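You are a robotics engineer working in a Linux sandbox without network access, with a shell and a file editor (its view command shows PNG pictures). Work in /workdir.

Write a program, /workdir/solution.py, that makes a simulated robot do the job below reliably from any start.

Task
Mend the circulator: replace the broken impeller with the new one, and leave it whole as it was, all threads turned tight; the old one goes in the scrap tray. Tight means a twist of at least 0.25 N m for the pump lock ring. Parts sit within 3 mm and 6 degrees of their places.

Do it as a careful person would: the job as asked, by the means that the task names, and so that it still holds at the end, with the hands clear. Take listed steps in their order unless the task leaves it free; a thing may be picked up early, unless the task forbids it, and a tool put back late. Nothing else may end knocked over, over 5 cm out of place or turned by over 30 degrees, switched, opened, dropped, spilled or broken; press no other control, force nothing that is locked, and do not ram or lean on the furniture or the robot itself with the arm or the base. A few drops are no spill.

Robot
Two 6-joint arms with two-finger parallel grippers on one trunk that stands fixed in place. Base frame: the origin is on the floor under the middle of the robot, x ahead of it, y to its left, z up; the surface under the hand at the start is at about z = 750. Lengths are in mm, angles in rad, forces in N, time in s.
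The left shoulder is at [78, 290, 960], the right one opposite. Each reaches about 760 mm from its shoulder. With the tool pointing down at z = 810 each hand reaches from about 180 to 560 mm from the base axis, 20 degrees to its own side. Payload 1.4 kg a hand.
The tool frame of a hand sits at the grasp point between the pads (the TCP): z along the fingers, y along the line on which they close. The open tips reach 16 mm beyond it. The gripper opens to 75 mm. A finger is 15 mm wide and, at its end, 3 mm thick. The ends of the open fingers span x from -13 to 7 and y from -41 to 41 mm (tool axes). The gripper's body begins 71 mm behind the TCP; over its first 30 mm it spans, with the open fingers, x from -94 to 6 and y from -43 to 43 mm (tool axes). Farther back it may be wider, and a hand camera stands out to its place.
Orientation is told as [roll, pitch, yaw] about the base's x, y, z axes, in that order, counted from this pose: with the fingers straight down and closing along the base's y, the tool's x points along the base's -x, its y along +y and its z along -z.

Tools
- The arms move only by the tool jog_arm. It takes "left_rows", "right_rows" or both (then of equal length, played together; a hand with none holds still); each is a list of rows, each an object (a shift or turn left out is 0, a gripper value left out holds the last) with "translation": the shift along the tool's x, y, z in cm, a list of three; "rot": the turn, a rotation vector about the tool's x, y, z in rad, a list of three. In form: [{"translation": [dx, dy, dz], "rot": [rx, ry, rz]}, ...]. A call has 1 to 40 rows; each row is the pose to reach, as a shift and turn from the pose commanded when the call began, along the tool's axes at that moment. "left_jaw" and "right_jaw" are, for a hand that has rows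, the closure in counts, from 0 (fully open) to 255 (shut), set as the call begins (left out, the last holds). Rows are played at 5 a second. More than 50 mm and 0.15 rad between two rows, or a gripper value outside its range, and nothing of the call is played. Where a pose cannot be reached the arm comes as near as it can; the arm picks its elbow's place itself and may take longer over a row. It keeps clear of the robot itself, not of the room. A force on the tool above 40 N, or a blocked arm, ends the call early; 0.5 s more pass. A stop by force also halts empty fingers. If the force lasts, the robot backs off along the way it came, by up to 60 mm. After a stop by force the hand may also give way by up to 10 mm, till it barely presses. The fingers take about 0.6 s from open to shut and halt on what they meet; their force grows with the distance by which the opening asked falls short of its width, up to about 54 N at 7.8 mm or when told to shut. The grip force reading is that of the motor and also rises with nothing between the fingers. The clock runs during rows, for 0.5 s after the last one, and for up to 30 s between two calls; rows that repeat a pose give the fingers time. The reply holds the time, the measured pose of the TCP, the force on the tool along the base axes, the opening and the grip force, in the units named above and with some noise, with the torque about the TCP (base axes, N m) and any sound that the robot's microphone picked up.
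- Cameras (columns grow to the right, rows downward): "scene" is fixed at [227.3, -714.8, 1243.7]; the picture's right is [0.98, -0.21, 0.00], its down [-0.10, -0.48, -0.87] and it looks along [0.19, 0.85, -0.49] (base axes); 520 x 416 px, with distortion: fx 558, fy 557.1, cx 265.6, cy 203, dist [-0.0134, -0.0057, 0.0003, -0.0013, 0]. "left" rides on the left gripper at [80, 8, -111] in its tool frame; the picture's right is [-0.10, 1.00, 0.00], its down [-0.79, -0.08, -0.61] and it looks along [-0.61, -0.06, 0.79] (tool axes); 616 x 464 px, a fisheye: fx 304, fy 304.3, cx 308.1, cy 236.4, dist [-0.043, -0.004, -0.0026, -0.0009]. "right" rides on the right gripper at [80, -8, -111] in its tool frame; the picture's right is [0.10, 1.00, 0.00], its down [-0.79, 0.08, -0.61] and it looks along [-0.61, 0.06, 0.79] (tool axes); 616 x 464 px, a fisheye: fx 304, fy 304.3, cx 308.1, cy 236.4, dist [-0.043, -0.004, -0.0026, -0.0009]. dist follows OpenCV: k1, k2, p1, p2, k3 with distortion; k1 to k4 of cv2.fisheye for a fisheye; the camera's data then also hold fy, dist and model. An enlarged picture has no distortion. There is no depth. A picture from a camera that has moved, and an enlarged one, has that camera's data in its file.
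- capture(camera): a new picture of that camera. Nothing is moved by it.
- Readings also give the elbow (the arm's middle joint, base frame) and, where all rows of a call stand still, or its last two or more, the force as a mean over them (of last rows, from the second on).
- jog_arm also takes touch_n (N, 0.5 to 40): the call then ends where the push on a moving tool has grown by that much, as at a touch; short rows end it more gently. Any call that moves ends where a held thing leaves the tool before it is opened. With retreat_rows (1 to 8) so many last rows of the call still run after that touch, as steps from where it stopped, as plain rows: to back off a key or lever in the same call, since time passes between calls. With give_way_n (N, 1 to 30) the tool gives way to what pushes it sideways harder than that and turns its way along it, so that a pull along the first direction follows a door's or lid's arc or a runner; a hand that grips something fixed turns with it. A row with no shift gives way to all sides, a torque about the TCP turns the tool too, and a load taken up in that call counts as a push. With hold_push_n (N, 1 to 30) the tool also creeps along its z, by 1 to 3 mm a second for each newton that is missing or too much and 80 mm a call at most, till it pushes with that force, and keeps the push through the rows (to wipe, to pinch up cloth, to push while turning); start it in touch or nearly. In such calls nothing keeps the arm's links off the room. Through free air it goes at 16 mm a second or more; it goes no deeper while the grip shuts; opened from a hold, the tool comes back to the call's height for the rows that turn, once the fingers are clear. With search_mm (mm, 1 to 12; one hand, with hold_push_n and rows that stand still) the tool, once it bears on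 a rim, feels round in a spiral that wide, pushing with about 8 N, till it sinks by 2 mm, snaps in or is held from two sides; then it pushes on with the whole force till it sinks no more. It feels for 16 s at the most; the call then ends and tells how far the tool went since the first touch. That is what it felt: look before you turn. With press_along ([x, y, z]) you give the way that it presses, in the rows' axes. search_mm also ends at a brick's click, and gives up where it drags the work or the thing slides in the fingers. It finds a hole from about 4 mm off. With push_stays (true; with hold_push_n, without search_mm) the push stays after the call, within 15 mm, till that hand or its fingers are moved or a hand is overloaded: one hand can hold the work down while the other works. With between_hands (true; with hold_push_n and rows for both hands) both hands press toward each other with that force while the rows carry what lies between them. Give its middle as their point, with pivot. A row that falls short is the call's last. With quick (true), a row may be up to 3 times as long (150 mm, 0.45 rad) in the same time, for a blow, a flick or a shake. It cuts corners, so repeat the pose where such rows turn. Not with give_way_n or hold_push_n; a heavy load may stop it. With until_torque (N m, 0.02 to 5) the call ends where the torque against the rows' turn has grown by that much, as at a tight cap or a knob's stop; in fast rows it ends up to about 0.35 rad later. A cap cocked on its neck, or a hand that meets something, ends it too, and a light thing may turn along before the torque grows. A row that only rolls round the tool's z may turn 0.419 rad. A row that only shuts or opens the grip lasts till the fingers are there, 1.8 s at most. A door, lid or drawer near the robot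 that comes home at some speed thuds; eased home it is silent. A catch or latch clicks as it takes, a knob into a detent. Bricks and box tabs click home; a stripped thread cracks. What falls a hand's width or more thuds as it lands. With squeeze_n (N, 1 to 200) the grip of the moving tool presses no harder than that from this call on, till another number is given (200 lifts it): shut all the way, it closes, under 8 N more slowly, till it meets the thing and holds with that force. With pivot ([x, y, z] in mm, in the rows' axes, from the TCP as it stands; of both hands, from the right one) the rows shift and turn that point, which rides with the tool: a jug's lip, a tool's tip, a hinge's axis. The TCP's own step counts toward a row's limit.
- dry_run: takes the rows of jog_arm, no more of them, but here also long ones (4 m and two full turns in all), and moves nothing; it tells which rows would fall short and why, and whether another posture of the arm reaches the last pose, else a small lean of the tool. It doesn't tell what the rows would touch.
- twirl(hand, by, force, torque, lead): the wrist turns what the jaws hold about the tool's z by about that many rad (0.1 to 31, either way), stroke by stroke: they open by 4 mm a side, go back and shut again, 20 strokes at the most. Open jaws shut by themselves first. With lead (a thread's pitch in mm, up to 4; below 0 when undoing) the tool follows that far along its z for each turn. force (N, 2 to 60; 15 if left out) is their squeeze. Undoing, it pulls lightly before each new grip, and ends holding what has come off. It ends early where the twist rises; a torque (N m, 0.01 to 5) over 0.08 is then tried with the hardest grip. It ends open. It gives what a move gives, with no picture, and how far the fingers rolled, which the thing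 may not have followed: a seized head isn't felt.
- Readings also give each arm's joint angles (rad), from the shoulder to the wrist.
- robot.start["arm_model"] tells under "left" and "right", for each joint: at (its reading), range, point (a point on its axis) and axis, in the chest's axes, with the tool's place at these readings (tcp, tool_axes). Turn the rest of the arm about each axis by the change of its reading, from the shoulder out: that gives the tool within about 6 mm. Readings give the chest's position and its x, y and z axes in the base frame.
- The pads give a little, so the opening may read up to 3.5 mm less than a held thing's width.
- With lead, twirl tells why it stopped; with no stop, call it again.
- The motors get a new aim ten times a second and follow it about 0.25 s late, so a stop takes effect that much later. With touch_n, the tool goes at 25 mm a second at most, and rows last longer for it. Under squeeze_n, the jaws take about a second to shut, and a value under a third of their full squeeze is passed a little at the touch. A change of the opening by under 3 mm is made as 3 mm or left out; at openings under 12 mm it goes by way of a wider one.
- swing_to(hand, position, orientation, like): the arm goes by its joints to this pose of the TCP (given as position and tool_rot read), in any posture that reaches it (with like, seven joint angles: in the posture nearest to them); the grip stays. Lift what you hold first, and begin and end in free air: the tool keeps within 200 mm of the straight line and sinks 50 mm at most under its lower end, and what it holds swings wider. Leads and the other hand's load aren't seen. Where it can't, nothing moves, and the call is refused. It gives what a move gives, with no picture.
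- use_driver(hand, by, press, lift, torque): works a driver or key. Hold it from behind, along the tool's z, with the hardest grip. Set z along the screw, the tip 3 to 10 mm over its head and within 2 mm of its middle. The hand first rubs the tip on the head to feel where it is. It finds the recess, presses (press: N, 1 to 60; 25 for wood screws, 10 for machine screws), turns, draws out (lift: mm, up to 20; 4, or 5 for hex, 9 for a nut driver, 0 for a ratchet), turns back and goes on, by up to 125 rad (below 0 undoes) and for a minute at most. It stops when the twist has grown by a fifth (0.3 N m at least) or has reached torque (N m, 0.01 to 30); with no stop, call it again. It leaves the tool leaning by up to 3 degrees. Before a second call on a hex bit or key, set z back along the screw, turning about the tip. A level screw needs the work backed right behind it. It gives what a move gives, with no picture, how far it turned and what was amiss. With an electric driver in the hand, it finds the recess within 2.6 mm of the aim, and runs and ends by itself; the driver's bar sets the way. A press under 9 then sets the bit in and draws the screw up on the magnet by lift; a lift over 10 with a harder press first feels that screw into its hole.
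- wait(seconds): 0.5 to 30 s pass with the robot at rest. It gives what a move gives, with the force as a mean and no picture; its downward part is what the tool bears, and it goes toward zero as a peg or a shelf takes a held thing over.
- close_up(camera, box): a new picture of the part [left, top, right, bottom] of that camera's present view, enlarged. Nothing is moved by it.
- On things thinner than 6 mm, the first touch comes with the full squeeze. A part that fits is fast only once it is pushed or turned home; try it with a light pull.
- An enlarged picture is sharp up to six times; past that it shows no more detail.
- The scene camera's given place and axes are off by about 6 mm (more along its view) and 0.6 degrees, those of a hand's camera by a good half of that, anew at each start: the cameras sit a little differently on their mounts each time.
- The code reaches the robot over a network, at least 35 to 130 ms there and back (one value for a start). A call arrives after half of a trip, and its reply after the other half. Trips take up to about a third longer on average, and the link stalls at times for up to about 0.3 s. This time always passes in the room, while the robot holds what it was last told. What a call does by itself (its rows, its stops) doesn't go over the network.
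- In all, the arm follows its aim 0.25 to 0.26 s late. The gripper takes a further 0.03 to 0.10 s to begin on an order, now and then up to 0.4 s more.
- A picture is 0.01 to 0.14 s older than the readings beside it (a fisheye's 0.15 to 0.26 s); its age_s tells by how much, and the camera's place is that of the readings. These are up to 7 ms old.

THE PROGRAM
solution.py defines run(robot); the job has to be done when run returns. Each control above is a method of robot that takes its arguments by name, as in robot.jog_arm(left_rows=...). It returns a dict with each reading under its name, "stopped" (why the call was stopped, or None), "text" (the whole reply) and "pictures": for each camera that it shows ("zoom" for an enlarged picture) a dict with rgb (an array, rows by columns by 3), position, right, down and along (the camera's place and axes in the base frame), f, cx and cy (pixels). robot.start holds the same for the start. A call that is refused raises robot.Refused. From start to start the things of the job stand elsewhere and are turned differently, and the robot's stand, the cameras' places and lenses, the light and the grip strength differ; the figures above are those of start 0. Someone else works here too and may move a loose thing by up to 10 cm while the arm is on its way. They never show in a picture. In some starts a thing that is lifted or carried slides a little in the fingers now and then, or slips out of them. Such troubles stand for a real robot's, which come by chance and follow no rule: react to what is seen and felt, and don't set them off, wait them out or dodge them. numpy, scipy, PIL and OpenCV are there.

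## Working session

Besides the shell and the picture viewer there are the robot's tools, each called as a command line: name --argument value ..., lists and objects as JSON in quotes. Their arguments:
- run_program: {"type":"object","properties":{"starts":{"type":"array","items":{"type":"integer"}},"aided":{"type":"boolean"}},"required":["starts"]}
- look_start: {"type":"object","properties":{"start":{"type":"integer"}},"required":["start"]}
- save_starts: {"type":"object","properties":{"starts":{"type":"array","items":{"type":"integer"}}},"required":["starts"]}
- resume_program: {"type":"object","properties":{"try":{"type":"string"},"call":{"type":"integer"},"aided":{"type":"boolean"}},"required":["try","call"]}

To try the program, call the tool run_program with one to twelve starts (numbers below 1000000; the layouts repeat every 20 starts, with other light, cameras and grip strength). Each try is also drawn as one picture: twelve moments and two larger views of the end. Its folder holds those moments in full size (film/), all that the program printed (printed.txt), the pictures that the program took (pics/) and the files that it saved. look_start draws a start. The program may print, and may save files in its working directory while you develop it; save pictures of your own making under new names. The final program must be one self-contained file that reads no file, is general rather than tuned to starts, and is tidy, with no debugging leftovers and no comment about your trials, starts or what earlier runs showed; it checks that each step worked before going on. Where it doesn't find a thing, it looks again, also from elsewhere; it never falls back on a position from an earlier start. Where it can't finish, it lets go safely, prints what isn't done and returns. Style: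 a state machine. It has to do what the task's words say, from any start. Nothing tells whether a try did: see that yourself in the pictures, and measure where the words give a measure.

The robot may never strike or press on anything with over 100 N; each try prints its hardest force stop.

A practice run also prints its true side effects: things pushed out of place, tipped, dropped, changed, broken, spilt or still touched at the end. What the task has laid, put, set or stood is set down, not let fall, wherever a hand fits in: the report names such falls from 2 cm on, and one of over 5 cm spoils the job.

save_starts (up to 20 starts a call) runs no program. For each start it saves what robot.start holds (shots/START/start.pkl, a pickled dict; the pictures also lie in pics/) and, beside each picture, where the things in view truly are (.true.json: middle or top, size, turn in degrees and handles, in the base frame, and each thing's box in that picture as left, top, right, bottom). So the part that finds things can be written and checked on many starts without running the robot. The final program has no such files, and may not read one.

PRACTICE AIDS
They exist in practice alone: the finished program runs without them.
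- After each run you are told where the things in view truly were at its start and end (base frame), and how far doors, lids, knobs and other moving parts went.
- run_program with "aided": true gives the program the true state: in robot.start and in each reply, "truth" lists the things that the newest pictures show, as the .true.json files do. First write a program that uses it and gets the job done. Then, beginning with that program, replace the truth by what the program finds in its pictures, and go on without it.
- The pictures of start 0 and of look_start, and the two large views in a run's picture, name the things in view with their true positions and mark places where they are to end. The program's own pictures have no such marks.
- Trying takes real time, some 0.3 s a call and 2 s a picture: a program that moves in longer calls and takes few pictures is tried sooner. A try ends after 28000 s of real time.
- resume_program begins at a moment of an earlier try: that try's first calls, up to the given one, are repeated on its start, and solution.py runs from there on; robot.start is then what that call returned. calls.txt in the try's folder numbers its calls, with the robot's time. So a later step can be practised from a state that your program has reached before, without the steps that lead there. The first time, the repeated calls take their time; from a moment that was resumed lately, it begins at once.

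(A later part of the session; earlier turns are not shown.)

View /tmp/m.png

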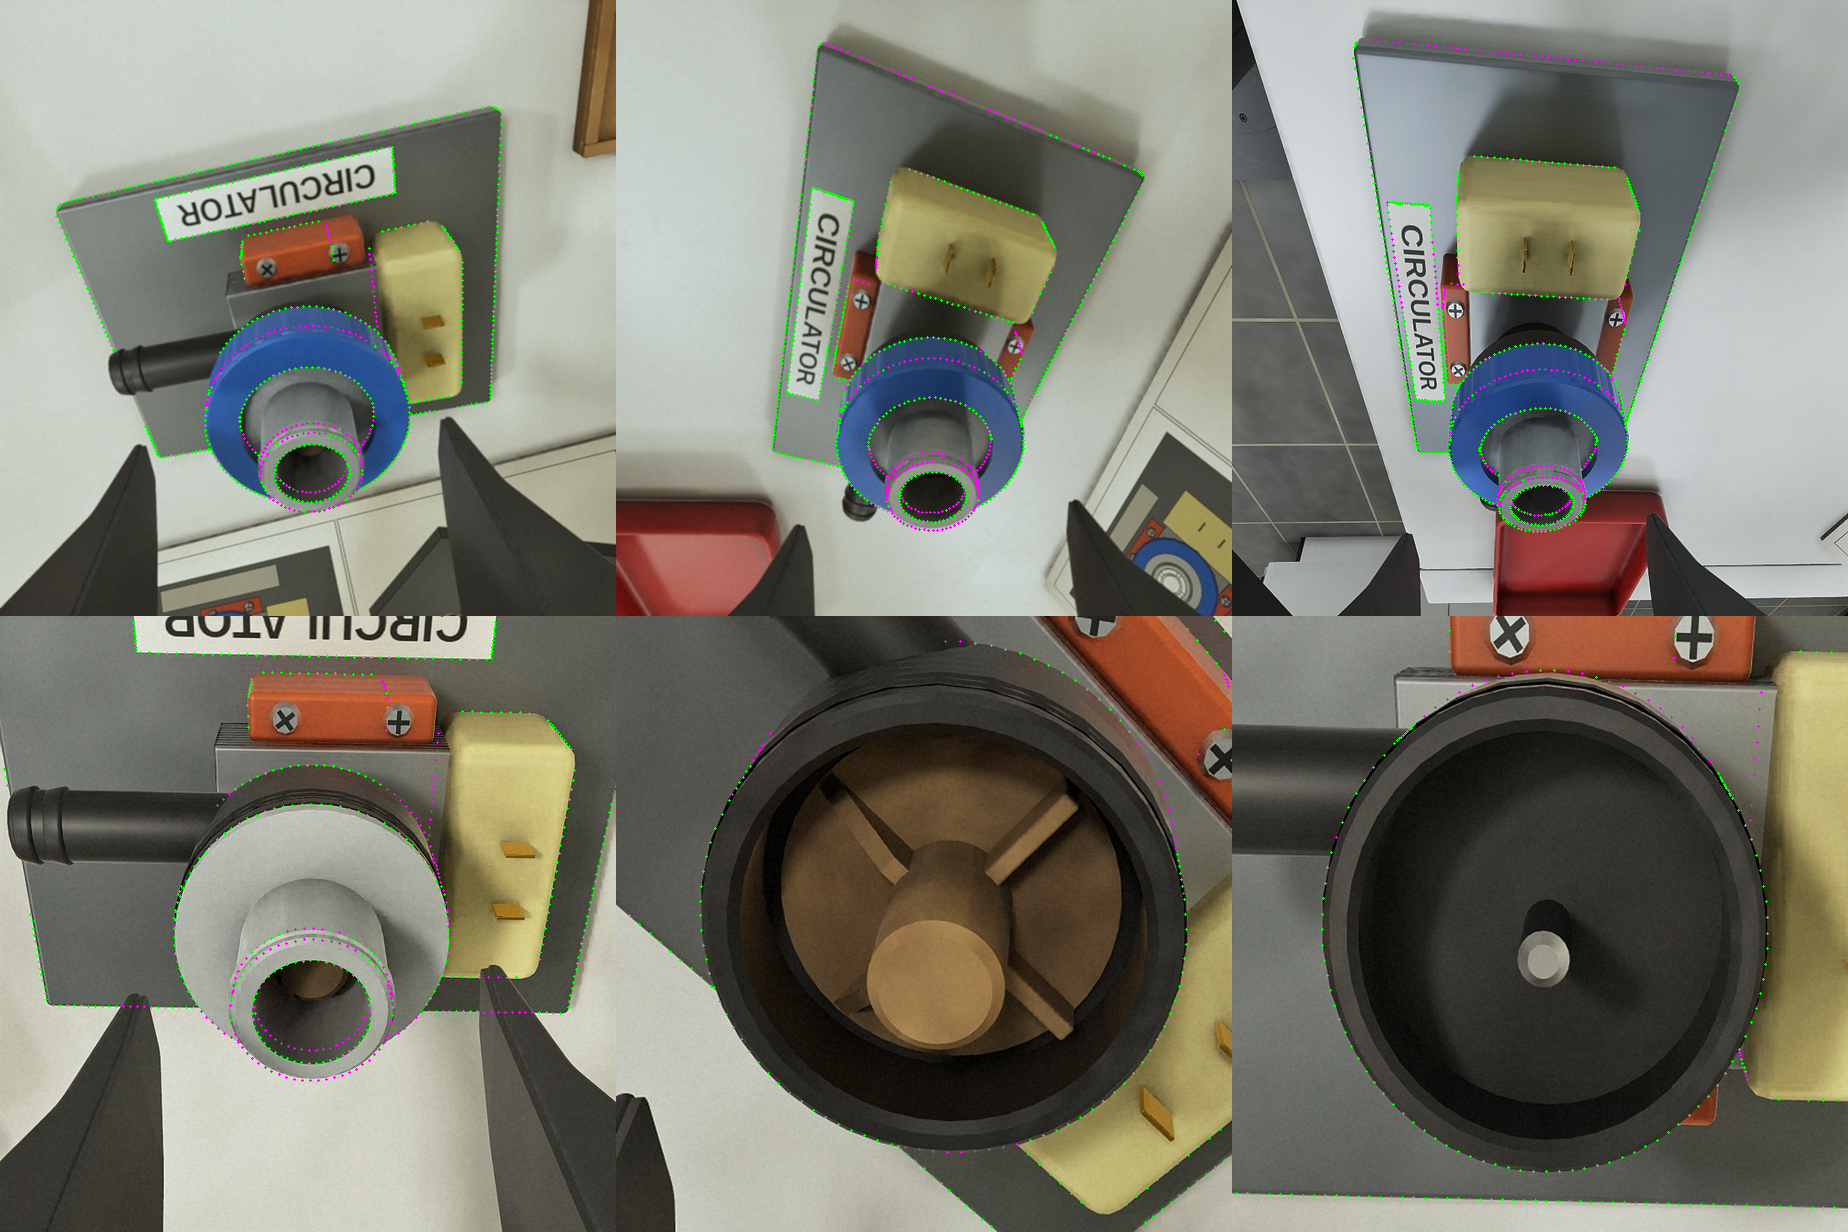

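```bash
cd /workdir; ls; ls dev runs; wc -l dev/*.py; cat dev/p1_geometry.py dev/p2_solids.py
```

```text
dev
pics
runs
shots
solution.py
start0
dev:
base.py
bundle.py
e1.py
e2.py
e3.py
e4.py
fit0.py
geo.py
hand0.py
hand1.py
mont.py
p1_geometry.py
p2_solids.py
p3_view.py
p4_models.py
util.py

runs:
002_start0
003_start0
004_start4
005_start4
006_start4
007_start4
008_start4
009_start0
010_start15
010_start6
   41 dev/base.py
   31 dev/bundle.py
   19 dev/e1.py
   19 dev/e2.py
   10 dev/e3.py
   13 dev/e4.py
   59 dev/fit0.py
  103 dev/geo.py
   47 dev/hand0.py
   48 dev/hand1.py
   11 dev/mont.py
   78 dev/p1_geometry.py
  130 dev/p2_solids.py
  134 dev/p3_view.py
   37 dev/p4_models.py
   27 dev/util.py
  807 total
"""Replaces the circulator's impeller.

The arms' readings are only good to some millimetres and degrees, so every grasp and every
insertion is aimed by fitting outlines of the known parts to pictures from the hand's camera.
Lengths are in mm and angles in rad; a pose is a 4 x 4 matrix.
"""
from dataclasses import dataclass

import cv2
import numpy as np
from scipy.spatial.transform import Rotation

UP = np.array([0.0, 0.0, 1.0])
TOOL_DOWN = np.diag([-1.0, 1.0, -1.0])


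# ---------------------------------------------------------------- geometry

def rotation(vector):
    return cv2.Rodrigues(np.asarray(vector, float))[0]


def rotvec(matrix):
    return Rotation.from_matrix(matrix).as_rotvec()


def frame(position=(0, 0, 0), axes=None):
    pose = np.eye(4)
    pose[:3, 3] = position
    if axes is not None:
        pose[:3, :3] = axes
    return pose


def inverse(pose):
    return frame(-pose[:3, :3].T @ pose[:3, 3], pose[:3, :3].T)


def apply(pose, points):
    return np.asarray(points, float) @ pose[:3, :3].T + pose[:3, 3]


def norm(vector):
    return np.linalg.norm(vector, axis=-1)


def unit(vector):
    vector = np.asarray(vector, float)
    return vector / np.maximum(norm(vector), 1e-9)[..., None]


def wrap(angle):
    return (angle + np.pi) % (2 * np.pi) - np.pi


def angle_between(a, b):
    return np.arctan2(norm(np.cross(a, b)), np.dot(a, b))


def aligning(a, b):
    """The smallest rotation that takes direction a to direction b."""
    return rotation(unit(np.cross(a, b)) * angle_between(a, b))


def turned(pose, turn, point):
    """The pose after a rotation about a point."""
    return frame(point - turn @ point, turn) @ pose


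def raised(pose, height):
    return frame(height * UP) @ pose


def tool_axes(yaw, lean=0.0):
    """Fingers down, leaning away from the camera's side about the line on which they close."""
    return rotation([0, 0, yaw]) @ rotation([0, -lean, 0]) @ TOOL_DOWN


# ---------------------------------------------------------------- solids and their outlines

LIGHT, DARK, BLUE, RED, YELLOW, ANY = range(6)


def marks(points, tangents, outwards, colour):
    """Outline points as rows: place, tangent, the side on which the colour ends, the colour."""
    columns = [np.broadcast_to(part, points.shape) for part in (points, tangents, outwards)]
    return np.column_stack(columns + [np.full(len(points), colour)])


def segment(start, end, outward, colour, spacing=2.0):
    start, end = np.asarray(start, float), np.asarray(end, float)
    count = max(1, int(norm(end - start) / spacing))
    share = (np.arange(count)[:, None] + 0.5) / count
    return marks(start + share * (end - start), unit(end - start), outward, colour)


def span_within(start, way, low, high):
    """The part of the rays start + t * way that lies between two bounds."""
    way = np.where(np.abs(way) < 1e-9, 1e-9, way)
    first, second = (low - start) / way, (high - start) / way
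    return np.minimum(first, second), np.maximum(first, second)


@dataclass
class Box:
    low: tuple
    high: tuple
    colour: int = None
    bevel: float = 0.0

    def outline(self, eye):
        bounds = np.array([np.add(self.low, self.bevel), np.subtract(self.high, self.bevel)])
        axes, rows = np.eye(3), []
        for along in range(3):
            u, v = (along + 1) % 3, (along + 2) % 3
            for i, j in ((0, 0), (0, 1), (1, 0), (1, 1)):
                start, end = bounds.copy()
                start[u] = end[u] = bounds[i, u]
                start[v] = end[v] = bounds[j, v]
                faces = np.array([(2 * i - 1) * axes[u], (2 * j - 1) * axes[v]])
                if np.prod(faces @ (eye - start)) < 0 and end[along] - start[along] > 2:
                    outward = unit(np.cross(axes[along], eye - start))
                    outward *= np.sign(outward @ faces.sum(0))
                    rows.append(segment(start + self.bevel * outward, end + self.bevel * outward,
                                        outward, self.colour))
        return np.vstack(rows)

    def hides(self, points, eye):
        inset = 0.2 + 0.4 * self.bevel
        enter, leave = span_within(points, eye - points, np.add(self.low, inset), np.subtract(self.high, inset))
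        return np.maximum(enter.max(1), 0) < np.minimum(leave.min(1), 1)


@dataclass
class Tube:
    inner: float
    outer: float
    bottom: float
    top: float
    colour: int = None
    creases: bool = False

    def outline(self, eye):
        rows = []
        for radius, side in ((self.outer, 1), (self.inner, -1)):
            angles = np.linspace(0, 2 * np.pi, int(3 * radius) + 20, endpoint=False)
            radial = np.column_stack([np.cos(angles), np.sin(angles), 0 * angles])
            for height, end in ((self.top, 1), (self.bottom, -1)) if radius else ():
                points = radius * radial + height * UP
                wall_seen = side * ((eye - points) * radial).sum(1) > 0
                end_seen = end * (eye[2] - height) > 0
                rim = marks(points, np.cross(UP, radial), side * radial + end * UP, self.colour)
                rows.append(rim[wall_seen != end_seen])
                if self.creases and end_seen:
                    rim[:, 9] = ANY
                    rows.append(rim[wall_seen])
        if norm(eye[:2]) > self.outer and self.top - self.bottom > 4:
            for side in (1, -1):
                angle = np.arctan2(eye[1], eye[0]) + side * np.arccos(self.outer / norm(eye[:2]))
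                foot = self.outer * np.array([np.cos(angle), np.sin(angle), 0])
                rows.append(segment(foot + self.bottom * UP, foot + self.top * UP, foot, self.colour))
        return np.vstack(rows)

    def hides(self, points, eye):
        way = eye - points
        enter, leave = span_within(points[:, 2], way[:, 2], self.bottom + 0.1, self.top - 0.1)
        enter, leave = np.maximum(enter, 0), np.minimum(leave, 1)
        closest = -(points[:, :2] * way[:, :2]).sum(1) / np.maximum((way[:, :2] ** 2).sum(1), 1e-9)
        shares = np.stack([enter, leave, np.clip(closest, enter, leave)])
        radii = norm(points[:, :2] + shares[..., None] * way[:, :2])
        return (enter < leave) & (radii[2] < self.outer - 0.1) & (radii[:2].max(0) > self.inner + 0.1)


@dataclass
class Wedge:
    """A convex solid: the points p with normals @ p <= offsets."""
    normals: np.ndarray
    offsets: np.ndarray
    colour: int = None

    def hides(self, points, eye):
        enter, leave = span_within(points @ self.normals.T, (eye - points) @ self.normals.T, -1e6, self.offsets)
        return np.maximum(enter.max(1), 0) < np.minimum(leave.min(1), 1)


@dataclass
class Lines:
    """Marks that lie on a surface and hide nothing."""
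    rows: np.ndarray
    colour: int = ANY

    def outline(self, eye):
        return self.rows

    def hides(self, points, eye):
        return np.zeros(len(points), bool)


def visible_outline(solids, pose, others=()):
    """The outline of solids at a pose in the camera's frame; others are (solids, pose) in the way."""
    eye = inverse(pose)[:3, 3]
    rows = np.vstack([solid.outline(eye) for solid in solids if solid.colour is not None])
    for group, place in ((solids, pose), *others):
        points, eye = apply(inverse(place) @ pose, rows[:, :3]), inverse(place)[:3, 3]
        rows = rows[~np.any([solid.hides(points, eye) for solid in group], axis=0)]
    return rows
```

```bash
cd /workdir; cat dev/p3_view.py dev/p4_models.py
```

```text
# ---------------------------------------------------------------- pictures

@dataclass
class Fit:
    pose: np.ndarray
    share: float
    count: int
    spread: np.ndarray


class View:
    """One picture with its camera model. Poses given to its methods are in the camera's frame."""

    def __init__(self, picture):
        self.rgb = picture['rgb'].astype(np.float32)
        axes = np.stack([picture['right'], picture['down'], picture['along']], 1)
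        self.pose = frame(picture['position'], Rotation.from_matrix(axes).as_matrix())
        self.focal = np.array([picture['f'], picture.get('fy', picture['f'])])
        self.centre = np.array([picture['cx'], picture['cy']])
        self.size = np.array(self.rgb.shape[1::-1])
        self.fisheye = picture.get('model') == 'fisheye'
        self.dist = np.array(picture.get('dist', [0, 0]), float)

    def project(self, points):
        points = np.asarray(points, float)
        if self.fisheye:
            radius = np.maximum(norm(points[..., :2]), 1e-9)
            angle = np.minimum(np.arctan2(radius, points[..., 2]), 1.5)
            bent = angle * np.polyval(np.r_[self.dist[::-1], 1], angle ** 2)
            plane = points[..., :2] * (bent / radius)[..., None]
        else:
            plane = points[..., :2] / np.maximum(points[..., 2:], 1e-3)
            square = np.minimum((plane ** 2).sum(-1, keepdims=True), 1)
            plane = plane * (1 + self.dist[0] * square + self.dist[1] * square ** 2)
        return plane * self.focal + self.centre

    def shows(self, pixels, margin=3):
        inside = ((pixels > margin) & (pixels < self.size - 1 - margin)).all(-1)
        return inside & (norm((pixels - self.centre) / self.focal) < 0.97) if self.fisheye else inside

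    @staticmethod
    def sample(image, pixels):
        pixels = pixels.astype(np.float32)
        return cv2.remap(image, pixels[..., 0], pixels[..., 1], cv2.INTER_LINEAR, borderMode=cv2.BORDER_REPLICATE)

    @staticmethod
    def channels(rgb):
        """How much of each outline colour there is, scaled so that 1 is a clear difference."""
        red, green, blue = np.moveaxis(rgb, -1, 0)
        level = (red + green + blue) / 3 + 15
        light = 5 * np.log(level)
        return np.stack([light, -light, 5 * (blue - red) / level, 5 * (red - green) / level,
                         12 * (green - blue) / level, 3 * light], -1)

    def trace(self, rows, pose):
        """Pixels of the outline points that lie in the picture, with their outward normals."""
        rows = rows[self.shows(self.project(apply(pose, rows[:, :3])))]
        pixels = self.project(apply(pose, rows[:, :3]))
        along, outward = (self.project(apply(pose, rows[:, :3] + 0.05 * rows[:, k:k + 3])) - pixels for k in (3, 6))
        normals = unit(along[:, ::-1] * [1, -1])
        return rows, pixels, normals * np.sign((normals * outward).sum(1))[:, None]

    def slopes(self, blur):
        smooth = self.channels(cv2.GaussianBlur(self.rgb, (0, 0), blur))
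        return np.stack(np.gradient(smooth, axis=(1, 0)), -1) * 2.5 * blur

    def agreement(self, slopes, rows, pixels, normals):
        """Mean support, from 0 to 1, of the picture for outline points at these pixels."""
        column, row = np.moveaxis(np.clip(np.round(pixels), 0, self.size - 1).astype(int), -1, 0)
        colours = rows[:, 9].astype(int)
        slope = slopes[row, column, colours]
        drop = -(slope * normals).sum(-1)
        drop = np.where(colours == ANY, np.abs(drop), np.maximum(drop, 0))
        return ((drop / np.hypot(norm(slope), 0.6)) ** 3).mean(-1)

    def shifted(self, solids, pose, others, reach):
        """Slides the outline over the picture by up to reach (rad) and returns the best pose and its score."""
        rows, pixels, normals = self.trace(visible_outline(solids, pose, others), pose)
        if len(rows) < 20:
            return pose, 0.0
        middle = apply(pose, rows[:, :3].mean(0))
        step = max(1.5, reach * self.focal[0] / 22)
        steps = np.arange(-22, 23) * step
        steps = steps[np.abs(steps) <= reach * self.focal[0] + step]
        shifts = np.stack(np.meshgrid(steps, steps), -1).reshape(-1, 1, 2)
        pick = slice(None, None, max(1, len(rows) // 200))
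        scores = self.agreement(self.slopes(step), rows[pick], pixels[pick] + shifts, normals[pick])
        across = unit(np.cross(np.eye(3)[:2], middle))
        gain = (self.project(middle + 0.1 * across) - self.project(middle)).T / 0.1
        moved = middle + np.linalg.solve(gain, shifts[scores.argmax(), 0]) @ across
        return frame(unit(moved) * norm(middle) - middle) @ pose, scores.max()

    def edges(self, rows, pixels, normals, reach):
        """Offsets along the normals at which edges of the right colour lie, and their strengths."""
        offsets = np.arange(-reach - 2, reach + 2.1, 0.5)
        strips = self.sample(cv2.GaussianBlur(self.rgb, (0, 0), 0.8), pixels[:, None] + offsets[:, None] * normals[:, None])
        colours = rows[:, 9].astype(int)
        values = self.channels(strips)[np.arange(len(rows)), :, colours]
        drop = values[:, :-8] - values[:, 8:]
        drop = np.where(colours[:, None] == ANY, np.abs(drop), drop)
        steep = norm(strips[:, 5:-1] - strips[:, 1:-5])
        before, here, after = steep[:, :-2], steep[:, 1:-1], steep[:, 2:]
        peak = (here >= before) & (here > after) & (drop > 0.5)
        fine = 0.25 * (before - after) / np.minimum(before - 2 * here + after, -1e-6)
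        return offsets[4:-4] + np.where(peak, fine, 0), peak * np.tanh(drop / 2)

    def fit(self, solids, pose, others=(), slack=(10, 0.06), reach=8):
        """Refines a pose on the picture's edges; slack is how far (mm, rad) the guess may be off."""
        guess, scale = pose, np.repeat(slack, 3)
        tolerance = 0.7 if self.fisheye else 1.2
        for width in np.geomspace(reach, 2 * tolerance, 5):
            rows, pixels, normals = self.trace(visible_outline(solids, pose, others), pose)
            if len(rows) < 20:
                return Fit(guess, 0.0, 0, scale)
            offsets, strength = self.edges(rows, pixels, normals, np.ceil(1.5 * width))
            for sigma in np.geomspace(width, width / 3, 4):
                now = self.project(apply(pose, rows[:, :3]))
                misses = offsets - ((now - pixels) * normals).sum(1)[:, None]
                support = strength * np.exp(-0.5 * (misses / sigma) ** 2)
                best = np.arange(len(rows)), support.argmax(1)
                miss, weight = misses[best], 0.3 * support[best] / max(sigma / 2, tolerance / 2) ** 2
                probes = [pose @ frame(step[:3], rotation(step[3:])) for step in np.diag(scale) * 1e-4]
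                jacobian = np.stack([((self.project(apply(probe, rows[:, :3])) - now) * normals).sum(1) / 1e-4
                                     for probe in probes], 1)
                back = inverse(pose) @ guess
                information = jacobian.T @ (weight[:, None] * jacobian) + np.eye(6)
                pull = np.r_[back[:3, 3], cv2.Rodrigues(back[:3, :3])[0][:, 0]] / scale
                step = scale * np.linalg.solve(information, jacobian.T @ (weight * miss) + pull)
                pose = pose @ frame(step[:3], rotation(step[3:]))
        matched = (np.abs(miss) < tolerance) & (weight > 0)
        self.debug = (rows, now, normals, miss, matched, weight)
        return Fit(pose, matched.mean(), matched.sum(), scale * np.sqrt(np.diag(np.linalg.inv(information))))


# ---------------------------------------------------------------- the things

TABLE = 750.0


def label_lines(half_width, near, far, height):
    long_sides = [segment((-half_width, y, height), (half_width, y, height), (0, side, 0), LIGHT)
                  for y, side in ((near, -1), (far, 1))]
    ends = [segment((side * half_width, near, height), (side * half_width, far, height), (side, 0, 0), LIGHT, 0.7)
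            for side in (-1, 1)]
    return Lines(np.vstack(long_sides + ends))


def finger_lines(gap):
    """The outline of the fingers as the hand's camera sees it, in the tool's frame."""
    edges = [((5, 0, 15.7), (-5.7, 0, 15.85), (0, 0, 1), 0.7), ((-5.7, 0, 15.85), (-18.6, 0, 1.7), (-1, 0, 1), 1),
             ((5, 0.4, 15.55), (5, 2, 15.55), (0, 0, 1), 0.3), ((6, 2.16, 14), (6, 7.2, -13.7), (0, 1, 0), 1.5),
             ((6, 7.2, -13.7), (6, 24.7, -54.5), (0, 1, 0), 3)]
    inner = np.array([0, gap / 2, 0])
    return [Lines(np.vstack([segment((start + inner) * flip, (end + inner) * flip, outward * flip, DARK, spacing)
                             for start, end, outward, spacing in edges
                             for flip in (np.ones(3), np.array([1, -1, 1]))]))]


def gripper_solids(gap):
    normals = np.array([(0, -1, 0), (1, 0, 0), (0, 0, 1), (-0.738, 0, 0.675), (0, 1, 0.32), (0, 0, -1)])
    offsets = np.array([0.6 - gap / 2, 8, 17, 16, gap / 2 + 8.6, 75])
    return [Wedge(normals, offsets), Wedge(normals * [1, -1, 1], offsets), Box((-100, -75, -250), (12, 75, -55))]


MOTOR = [Box((-75, -55, 0), (75, 55, 12), DARK, 1), label_lines(40.15, -51.4, -37.2, 12),
         Box((-25, -25, 12), (23, 25, 36)), Box((-16, -33.9, 12), (14, -24, 34), RED, 1.2),
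         Box((-16, 24, 12), (14, 33.9, 34), RED, 1.2), Box((-54.9, -26.9, 12), (-29.2, 26.9, 46.4), YELLOW, 3.9),
         Tube(0, 17, 36, 58), Box((20, -20, 56), (66, -2, 74))]
HOUSING = [Tube(0, 26.1, 58, 79, DARK)]
RING_ON = [Tube(0, 26.1, 58, 72), Tube(20,29.8,70.3,86.5,BLUE), Tube(0,14,80,108)]
```

```bash
cd /workdir; cat dev/hand1.py dev/geo.py dev/util.py dev/mont.py
```

```text
np.set_printoptions(precision=2,suppress=True,linewidth=200)
class Hand:
    def __init__(s,robot,side):
        s.robot=robot;s.side=side;s.r=robot.start;s.C=np.eye(4)
        s.mount=inverse(s.read)@View(robot.start['pictures'][side]).pose
    @property
    def read(s): return frame(s.r[s.side+'_position'],Rotation.from_euler('xyz',s.r[s.side+'_tool_rot']).as_matrix()@TOOL_DOWN)
    @property
    def pose(s): return s.C@s.read
    @property
    def gap(s): return s.r[s.side+'_finger_gap']
    def show(s,tag=''):
        r=s.r;k=s.side+'_'
        extra=[l[:100] for l in r['text'].split('\n') if not l.startswith(('left_','right_','chest','t:')) and 'joints allow' not in l]
        print(tag,'p',s.pose[:3,3],'rot',np.degrees(Rotation.from_matrix(s.pose[:3,:3]@TOOL_DOWN).as_euler('xyz')).round(1),'F',r[k+'wrist_force'],'T',r[k+'torque'],'gap',r[k+'finger_gap'],extra)
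    def rel(s,D,jaw=None,step=20,astep=.12,hold=2,**kw):
        t=D[:3,3];rv=rotvec(D[:3,:3])
        n=int(max(1,np.ceil(np.linalg.norm(t)/step),np.ceil(np.linalg.norm(rv)/astep)))
        rows=[{'translation':list(t/10*(i+1)/n),'rot':list(rv*(i+1)/n)} for i in range(n)]
        rows+=[rows[-1]]*hold
        a={s.side+'_rows':rows}
        if jaw is not None: a[s.side+'_jaw']=jaw
        s.r=s.robot.jog_arm(**a,**kw)
    def goto(s,T,it=1,**kw):
        for i in range(it): s.rel(inverse(s.pose)@T,**kw)
    def shift(s,d,**kw): s.rel(frame(s.pose[:3,:3].T@np.array(d,float)),**kw)
    def grip(s,jaw,**kw): s.rel(np.eye(4),jaw=jaw,hold=3,**kw)
    def calibrate(s):
        v=View(s.robot.close_up(camera=s.side,box=[180,150,430,400])['pictures']['zoom']);S=finger_lines(s.gap)
        p,sc=v.shifted(S,inverse(s.mount),(),.08);F=v.fit(S,p,slack=(5,.002),reach=6)
        print('calib',(s.mount@F.pose)[:3,3],F.share);s.mount=inverse(F.pose)
    def look(s,W,S,tag=''):
        s.cap=s.robot.capture(camera=s.side);v=s.v=View(s.cap['pictures'][s.side])
        O=[(gripper_solids(s.gap),inverse(s.mount))]
        p,sc=v.shifted(S,inverse(s.pose@s.mount)@W,O,.12);F=v.fit(S,p,O);s.F=F
        if F.share>.6: s.C=W@inverse(s.read@s.mount@F.pose)
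        print('  look',tag,round(sc,2),round(F.share,2),F.count,'err pos',(s.pose[:3,3]-s.read[:3,3]).round(1),'rot',np.degrees(rotvec(s.C[:3,:3])).round(1),'q',s.r[s.side+'_joint angles'])
        s.robot_log.append((s.side,tag,s.cap['pictures'][s.side],F.pose,s.mount,s.gap,s.cap.get('truth')))
    robot_log=[]
    def zoom(s,P,radius,tag=''):
        c=apply(inverse(s.pose@s.mount),P);u=s.v.project(c);h=304*radius/norm(c)
        z=s.robot.close_up(camera=s.side,box=[int(max(0,u[0]-h)),int(max(0,u[1]-h)),int(min(616,u[0]+h)),int(min(464,u[1]+h))])
        s.robot_log.append((s.side,tag+'z',z['pictures']['zoom'],s.F.pose,s.mount,s.gap,z.get('truth')))
def truth(r,name):
    for t in r.get('truth',[]):
        if t['name']==name: return t
def tshow(r):
    print('   truth',[(t['name'][-8:],t['centre'],t['yaw'],t['tilt']) for t in r.get('truth',[]) if t['name'].startswith(('pump','new','broken'))])
import cv2
import numpy as np
from scipy.spatial.transform import Rotation

UP = np.array([0.0, 0.0, 1.0])
TOOL_DOWN = np.diag([-1.0, 1.0, -1.0])


def rotation(vector):
    return cv2.Rodrigues(np.asarray(vector, float))[0]


def rotvec(matrix):
    return Rotation.from_matrix(matrix).as_rotvec()


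def frame(position=(0, 0, 0), axes=None):
    pose = np.eye(4)
    pose[:3, 3] = position
    if axes is not None:
        pose[:3, :3] = axes
    return pose


def inverse(pose):
    return frame(-pose[:3, :3].T @ pose[:3, 3], pose[:3, :3].T)


def apply(pose, points):
    return np.asarray(points, float) @ pose[:3, :3].T + pose[:3, 3]


def unit(vector):
    return vector / np.maximum(np.linalg.norm(vector, axis=-1, keepdims=True), 1e-9)


def tool_axes(yaw, lean=0.0):
    return rotation([0, 0, yaw]) @ rotation([0, -lean, 0]) @ TOOL_DOWN


class Kinematics:
    def __init__(self, model, chest):
        keep = [i for i, (lo, hi) in enumerate(model['range']) if hi > lo]
        self.keep = keep
        self.zero = np.array(model['at'])[keep]
        self.limits = np.array(model['range'])[keep]
        self.points = apply(chest, np.array(model['point'])[keep])
        self.axes = unit(np.array(model['axis'])[keep] @ chest[:3, :3].T)
        axes = Rotation.from_matrix(np.array(model['tool_axes']).T).as_matrix()
        self.tool = chest @ frame(model['tcp'], axes)

    def forward(self, joints):
        pose, points, axes = np.eye(4), [], []
        for point, axis, angle in zip(self.points, self.axes, joints - self.zero):
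            points.append(apply(pose, point))
            axes.append(pose[:3, :3] @ axis)
            turn = rotation(axis * angle)
            pose = pose @ frame(point - turn @ point, turn)
        pose = pose @ self.tool
        axes = np.array(axes)
        return pose, np.hstack([np.cross(axes, pose[:3, 3] - points), axes]).T

    def solve(self, target, seed=None):
        joints = self.zero.copy() if seed is None else seed.copy()
        weight = np.array([1, 1, 1, 200, 200, 200.0])
        for _ in range(40):
            pose, jacobian = self.forward(joints)
            error = weight * np.r_[target[:3, 3] - pose[:3, 3], cv2.Rodrigues(target[:3, :3] @ pose[:3, :3].T)[0][:, 0]]
            if np.linalg.norm(error) < 0.3:
                return joints
            jacobian = weight[:, None] * jacobian
            step = np.linalg.solve(jacobian.T @ jacobian + 30 * np.eye(6), jacobian.T @ error)
            joints += step * min(1, 0.5 / np.abs(step).max())
            joints[2] = max(joints[2], 0.3)
        return None


class View:
    def __init__(self, picture):
        self.rgb = picture['rgb'].astype(np.float32)
        axes = np.stack([picture['right'], picture['down'], picture['along']], 1)
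        self.pose = frame(picture['position'], Rotation.from_matrix(axes).as_matrix())
        self.focal = np.array([picture['f'], picture.get('fy', picture['f'])])
        self.centre = np.array([picture['cx'], picture['cy']])
        self.model = picture.get('model')
        self.dist = np.array(picture.get('dist', [0.0] * 5), float)

    def project(self, points):
        points = np.asarray(points, float)
        if self.model == 'fisheye':
            radius = np.linalg.norm(points[..., :2], axis=-1)
            angle = np.arctan2(radius, points[..., 2])
            bent = angle * np.polyval(np.r_[self.dist[::-1], 1], angle ** 2)
            plane = points[..., :2] * (bent / np.maximum(radius, 1e-9))[..., None]
        else:
            plane = points[..., :2] / np.maximum(points[..., 2:], 1e-6)
            square = (plane ** 2).sum(-1, keepdims=True)
            plane = plane * (1 + self.dist[0] * square + self.dist[1] * square ** 2)
        return plane * self.focal + self.centre

    def sample(self, image, pixels):
        pixels = pixels.astype(np.float32)
        return cv2.remap(image, pixels[..., 0], pixels[..., 1], cv2.INTER_LINEAR, borderMode=cv2.BORDER_REPLICATE)
import json,cv2,numpy as np,pickle,glob
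def load(path):
    d=json.load(open(path[:-4]+'.json'))
    d={k:(np.array(v,float) if isinstance(v,list) else v) for k,v in d.items()}
    d['rgb']=cv2.imread(path)[...,::-1].copy()
    return d
def truths(i):
    T={}
    for cam in ['scene','left','right']:
        for t in json.load(open(f'/workdir/shots/{i}/pics/000_{cam}.true.json'))['things']: T[t['name']]=t
    return T
def start(i): return pickle.load(open(f'/workdir/shots/{i}/start.pkl','rb'))
def overlay(v,scale=2,crop=None,size=None,text=''):
    rows,now,normals,miss,matched,weight=v.debug
    im=cv2.resize(v.rgb.astype(np.uint8),None,fx=scale,fy=scale,interpolation=cv2.INTER_CUBIC)
    for p,k in zip(now,matched): cv2.circle(im,tuple(int(round(x)) for x in (p+.5)*scale-.5),1,(0,255,0) if k else (255,0,255),-1)
    if crop:
        c=((now.min(0)+now.max(0))/2*scale).astype(int);h=int(np.ptp(now,axis=0).max()*scale/2+crop)
        im=cv2.getRectSubPix(im,(2*h,2*h),(float(c[0]),float(c[1])))
    if size: im=cv2.resize(im,(size,size),interpolation=cv2.INTER_AREA)
    cv2.putText(im,text,(3,16),0,.55,(255,0,0),2)
    return im
def sheet(ims,cols,out='/tmp/m.png'):
    ims=list(ims)
    while len(ims)%cols: ims.append(np.zeros_like(ims[0]))
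    cv2.imwrite(out,np.vstack([np.hstack(ims[i:i+cols]) for i in range(0,len(ims),cols)])[...,::-1])
np.set_printoptions(precision=2,suppress=True,linewidth=200)
import sys,cv2,numpy as np
# usage: mont.py out cols size files...
out=sys.argv[1];cols=int(sys.argv[2]);sz=int(sys.argv[3])
ims=[]
for f in sys.argv[4:]:
    im=cv2.imread(f);h,w=im.shape[:2];k=sz/max(h,w)
    im=cv2.resize(im,(int(w*k),int(h*k)),interpolation=cv2.INTER_AREA)
    c=np.zeros((sz,sz,3),np.uint8);c[:im.shape[0],:im.shape[1]]=im
    cv2.putText(c,f.split('/')[-1][:-4],(3,14),0,0.5,(0,0,255),1);ims.append(c)
while len(ims)%cols: ims.append(np.zeros_like(ims[0]))
cv2.imwrite(out,np.vstack([np.hstack(ims[i:i+cols]) for i in range(0,len(ims),cols)]))
```

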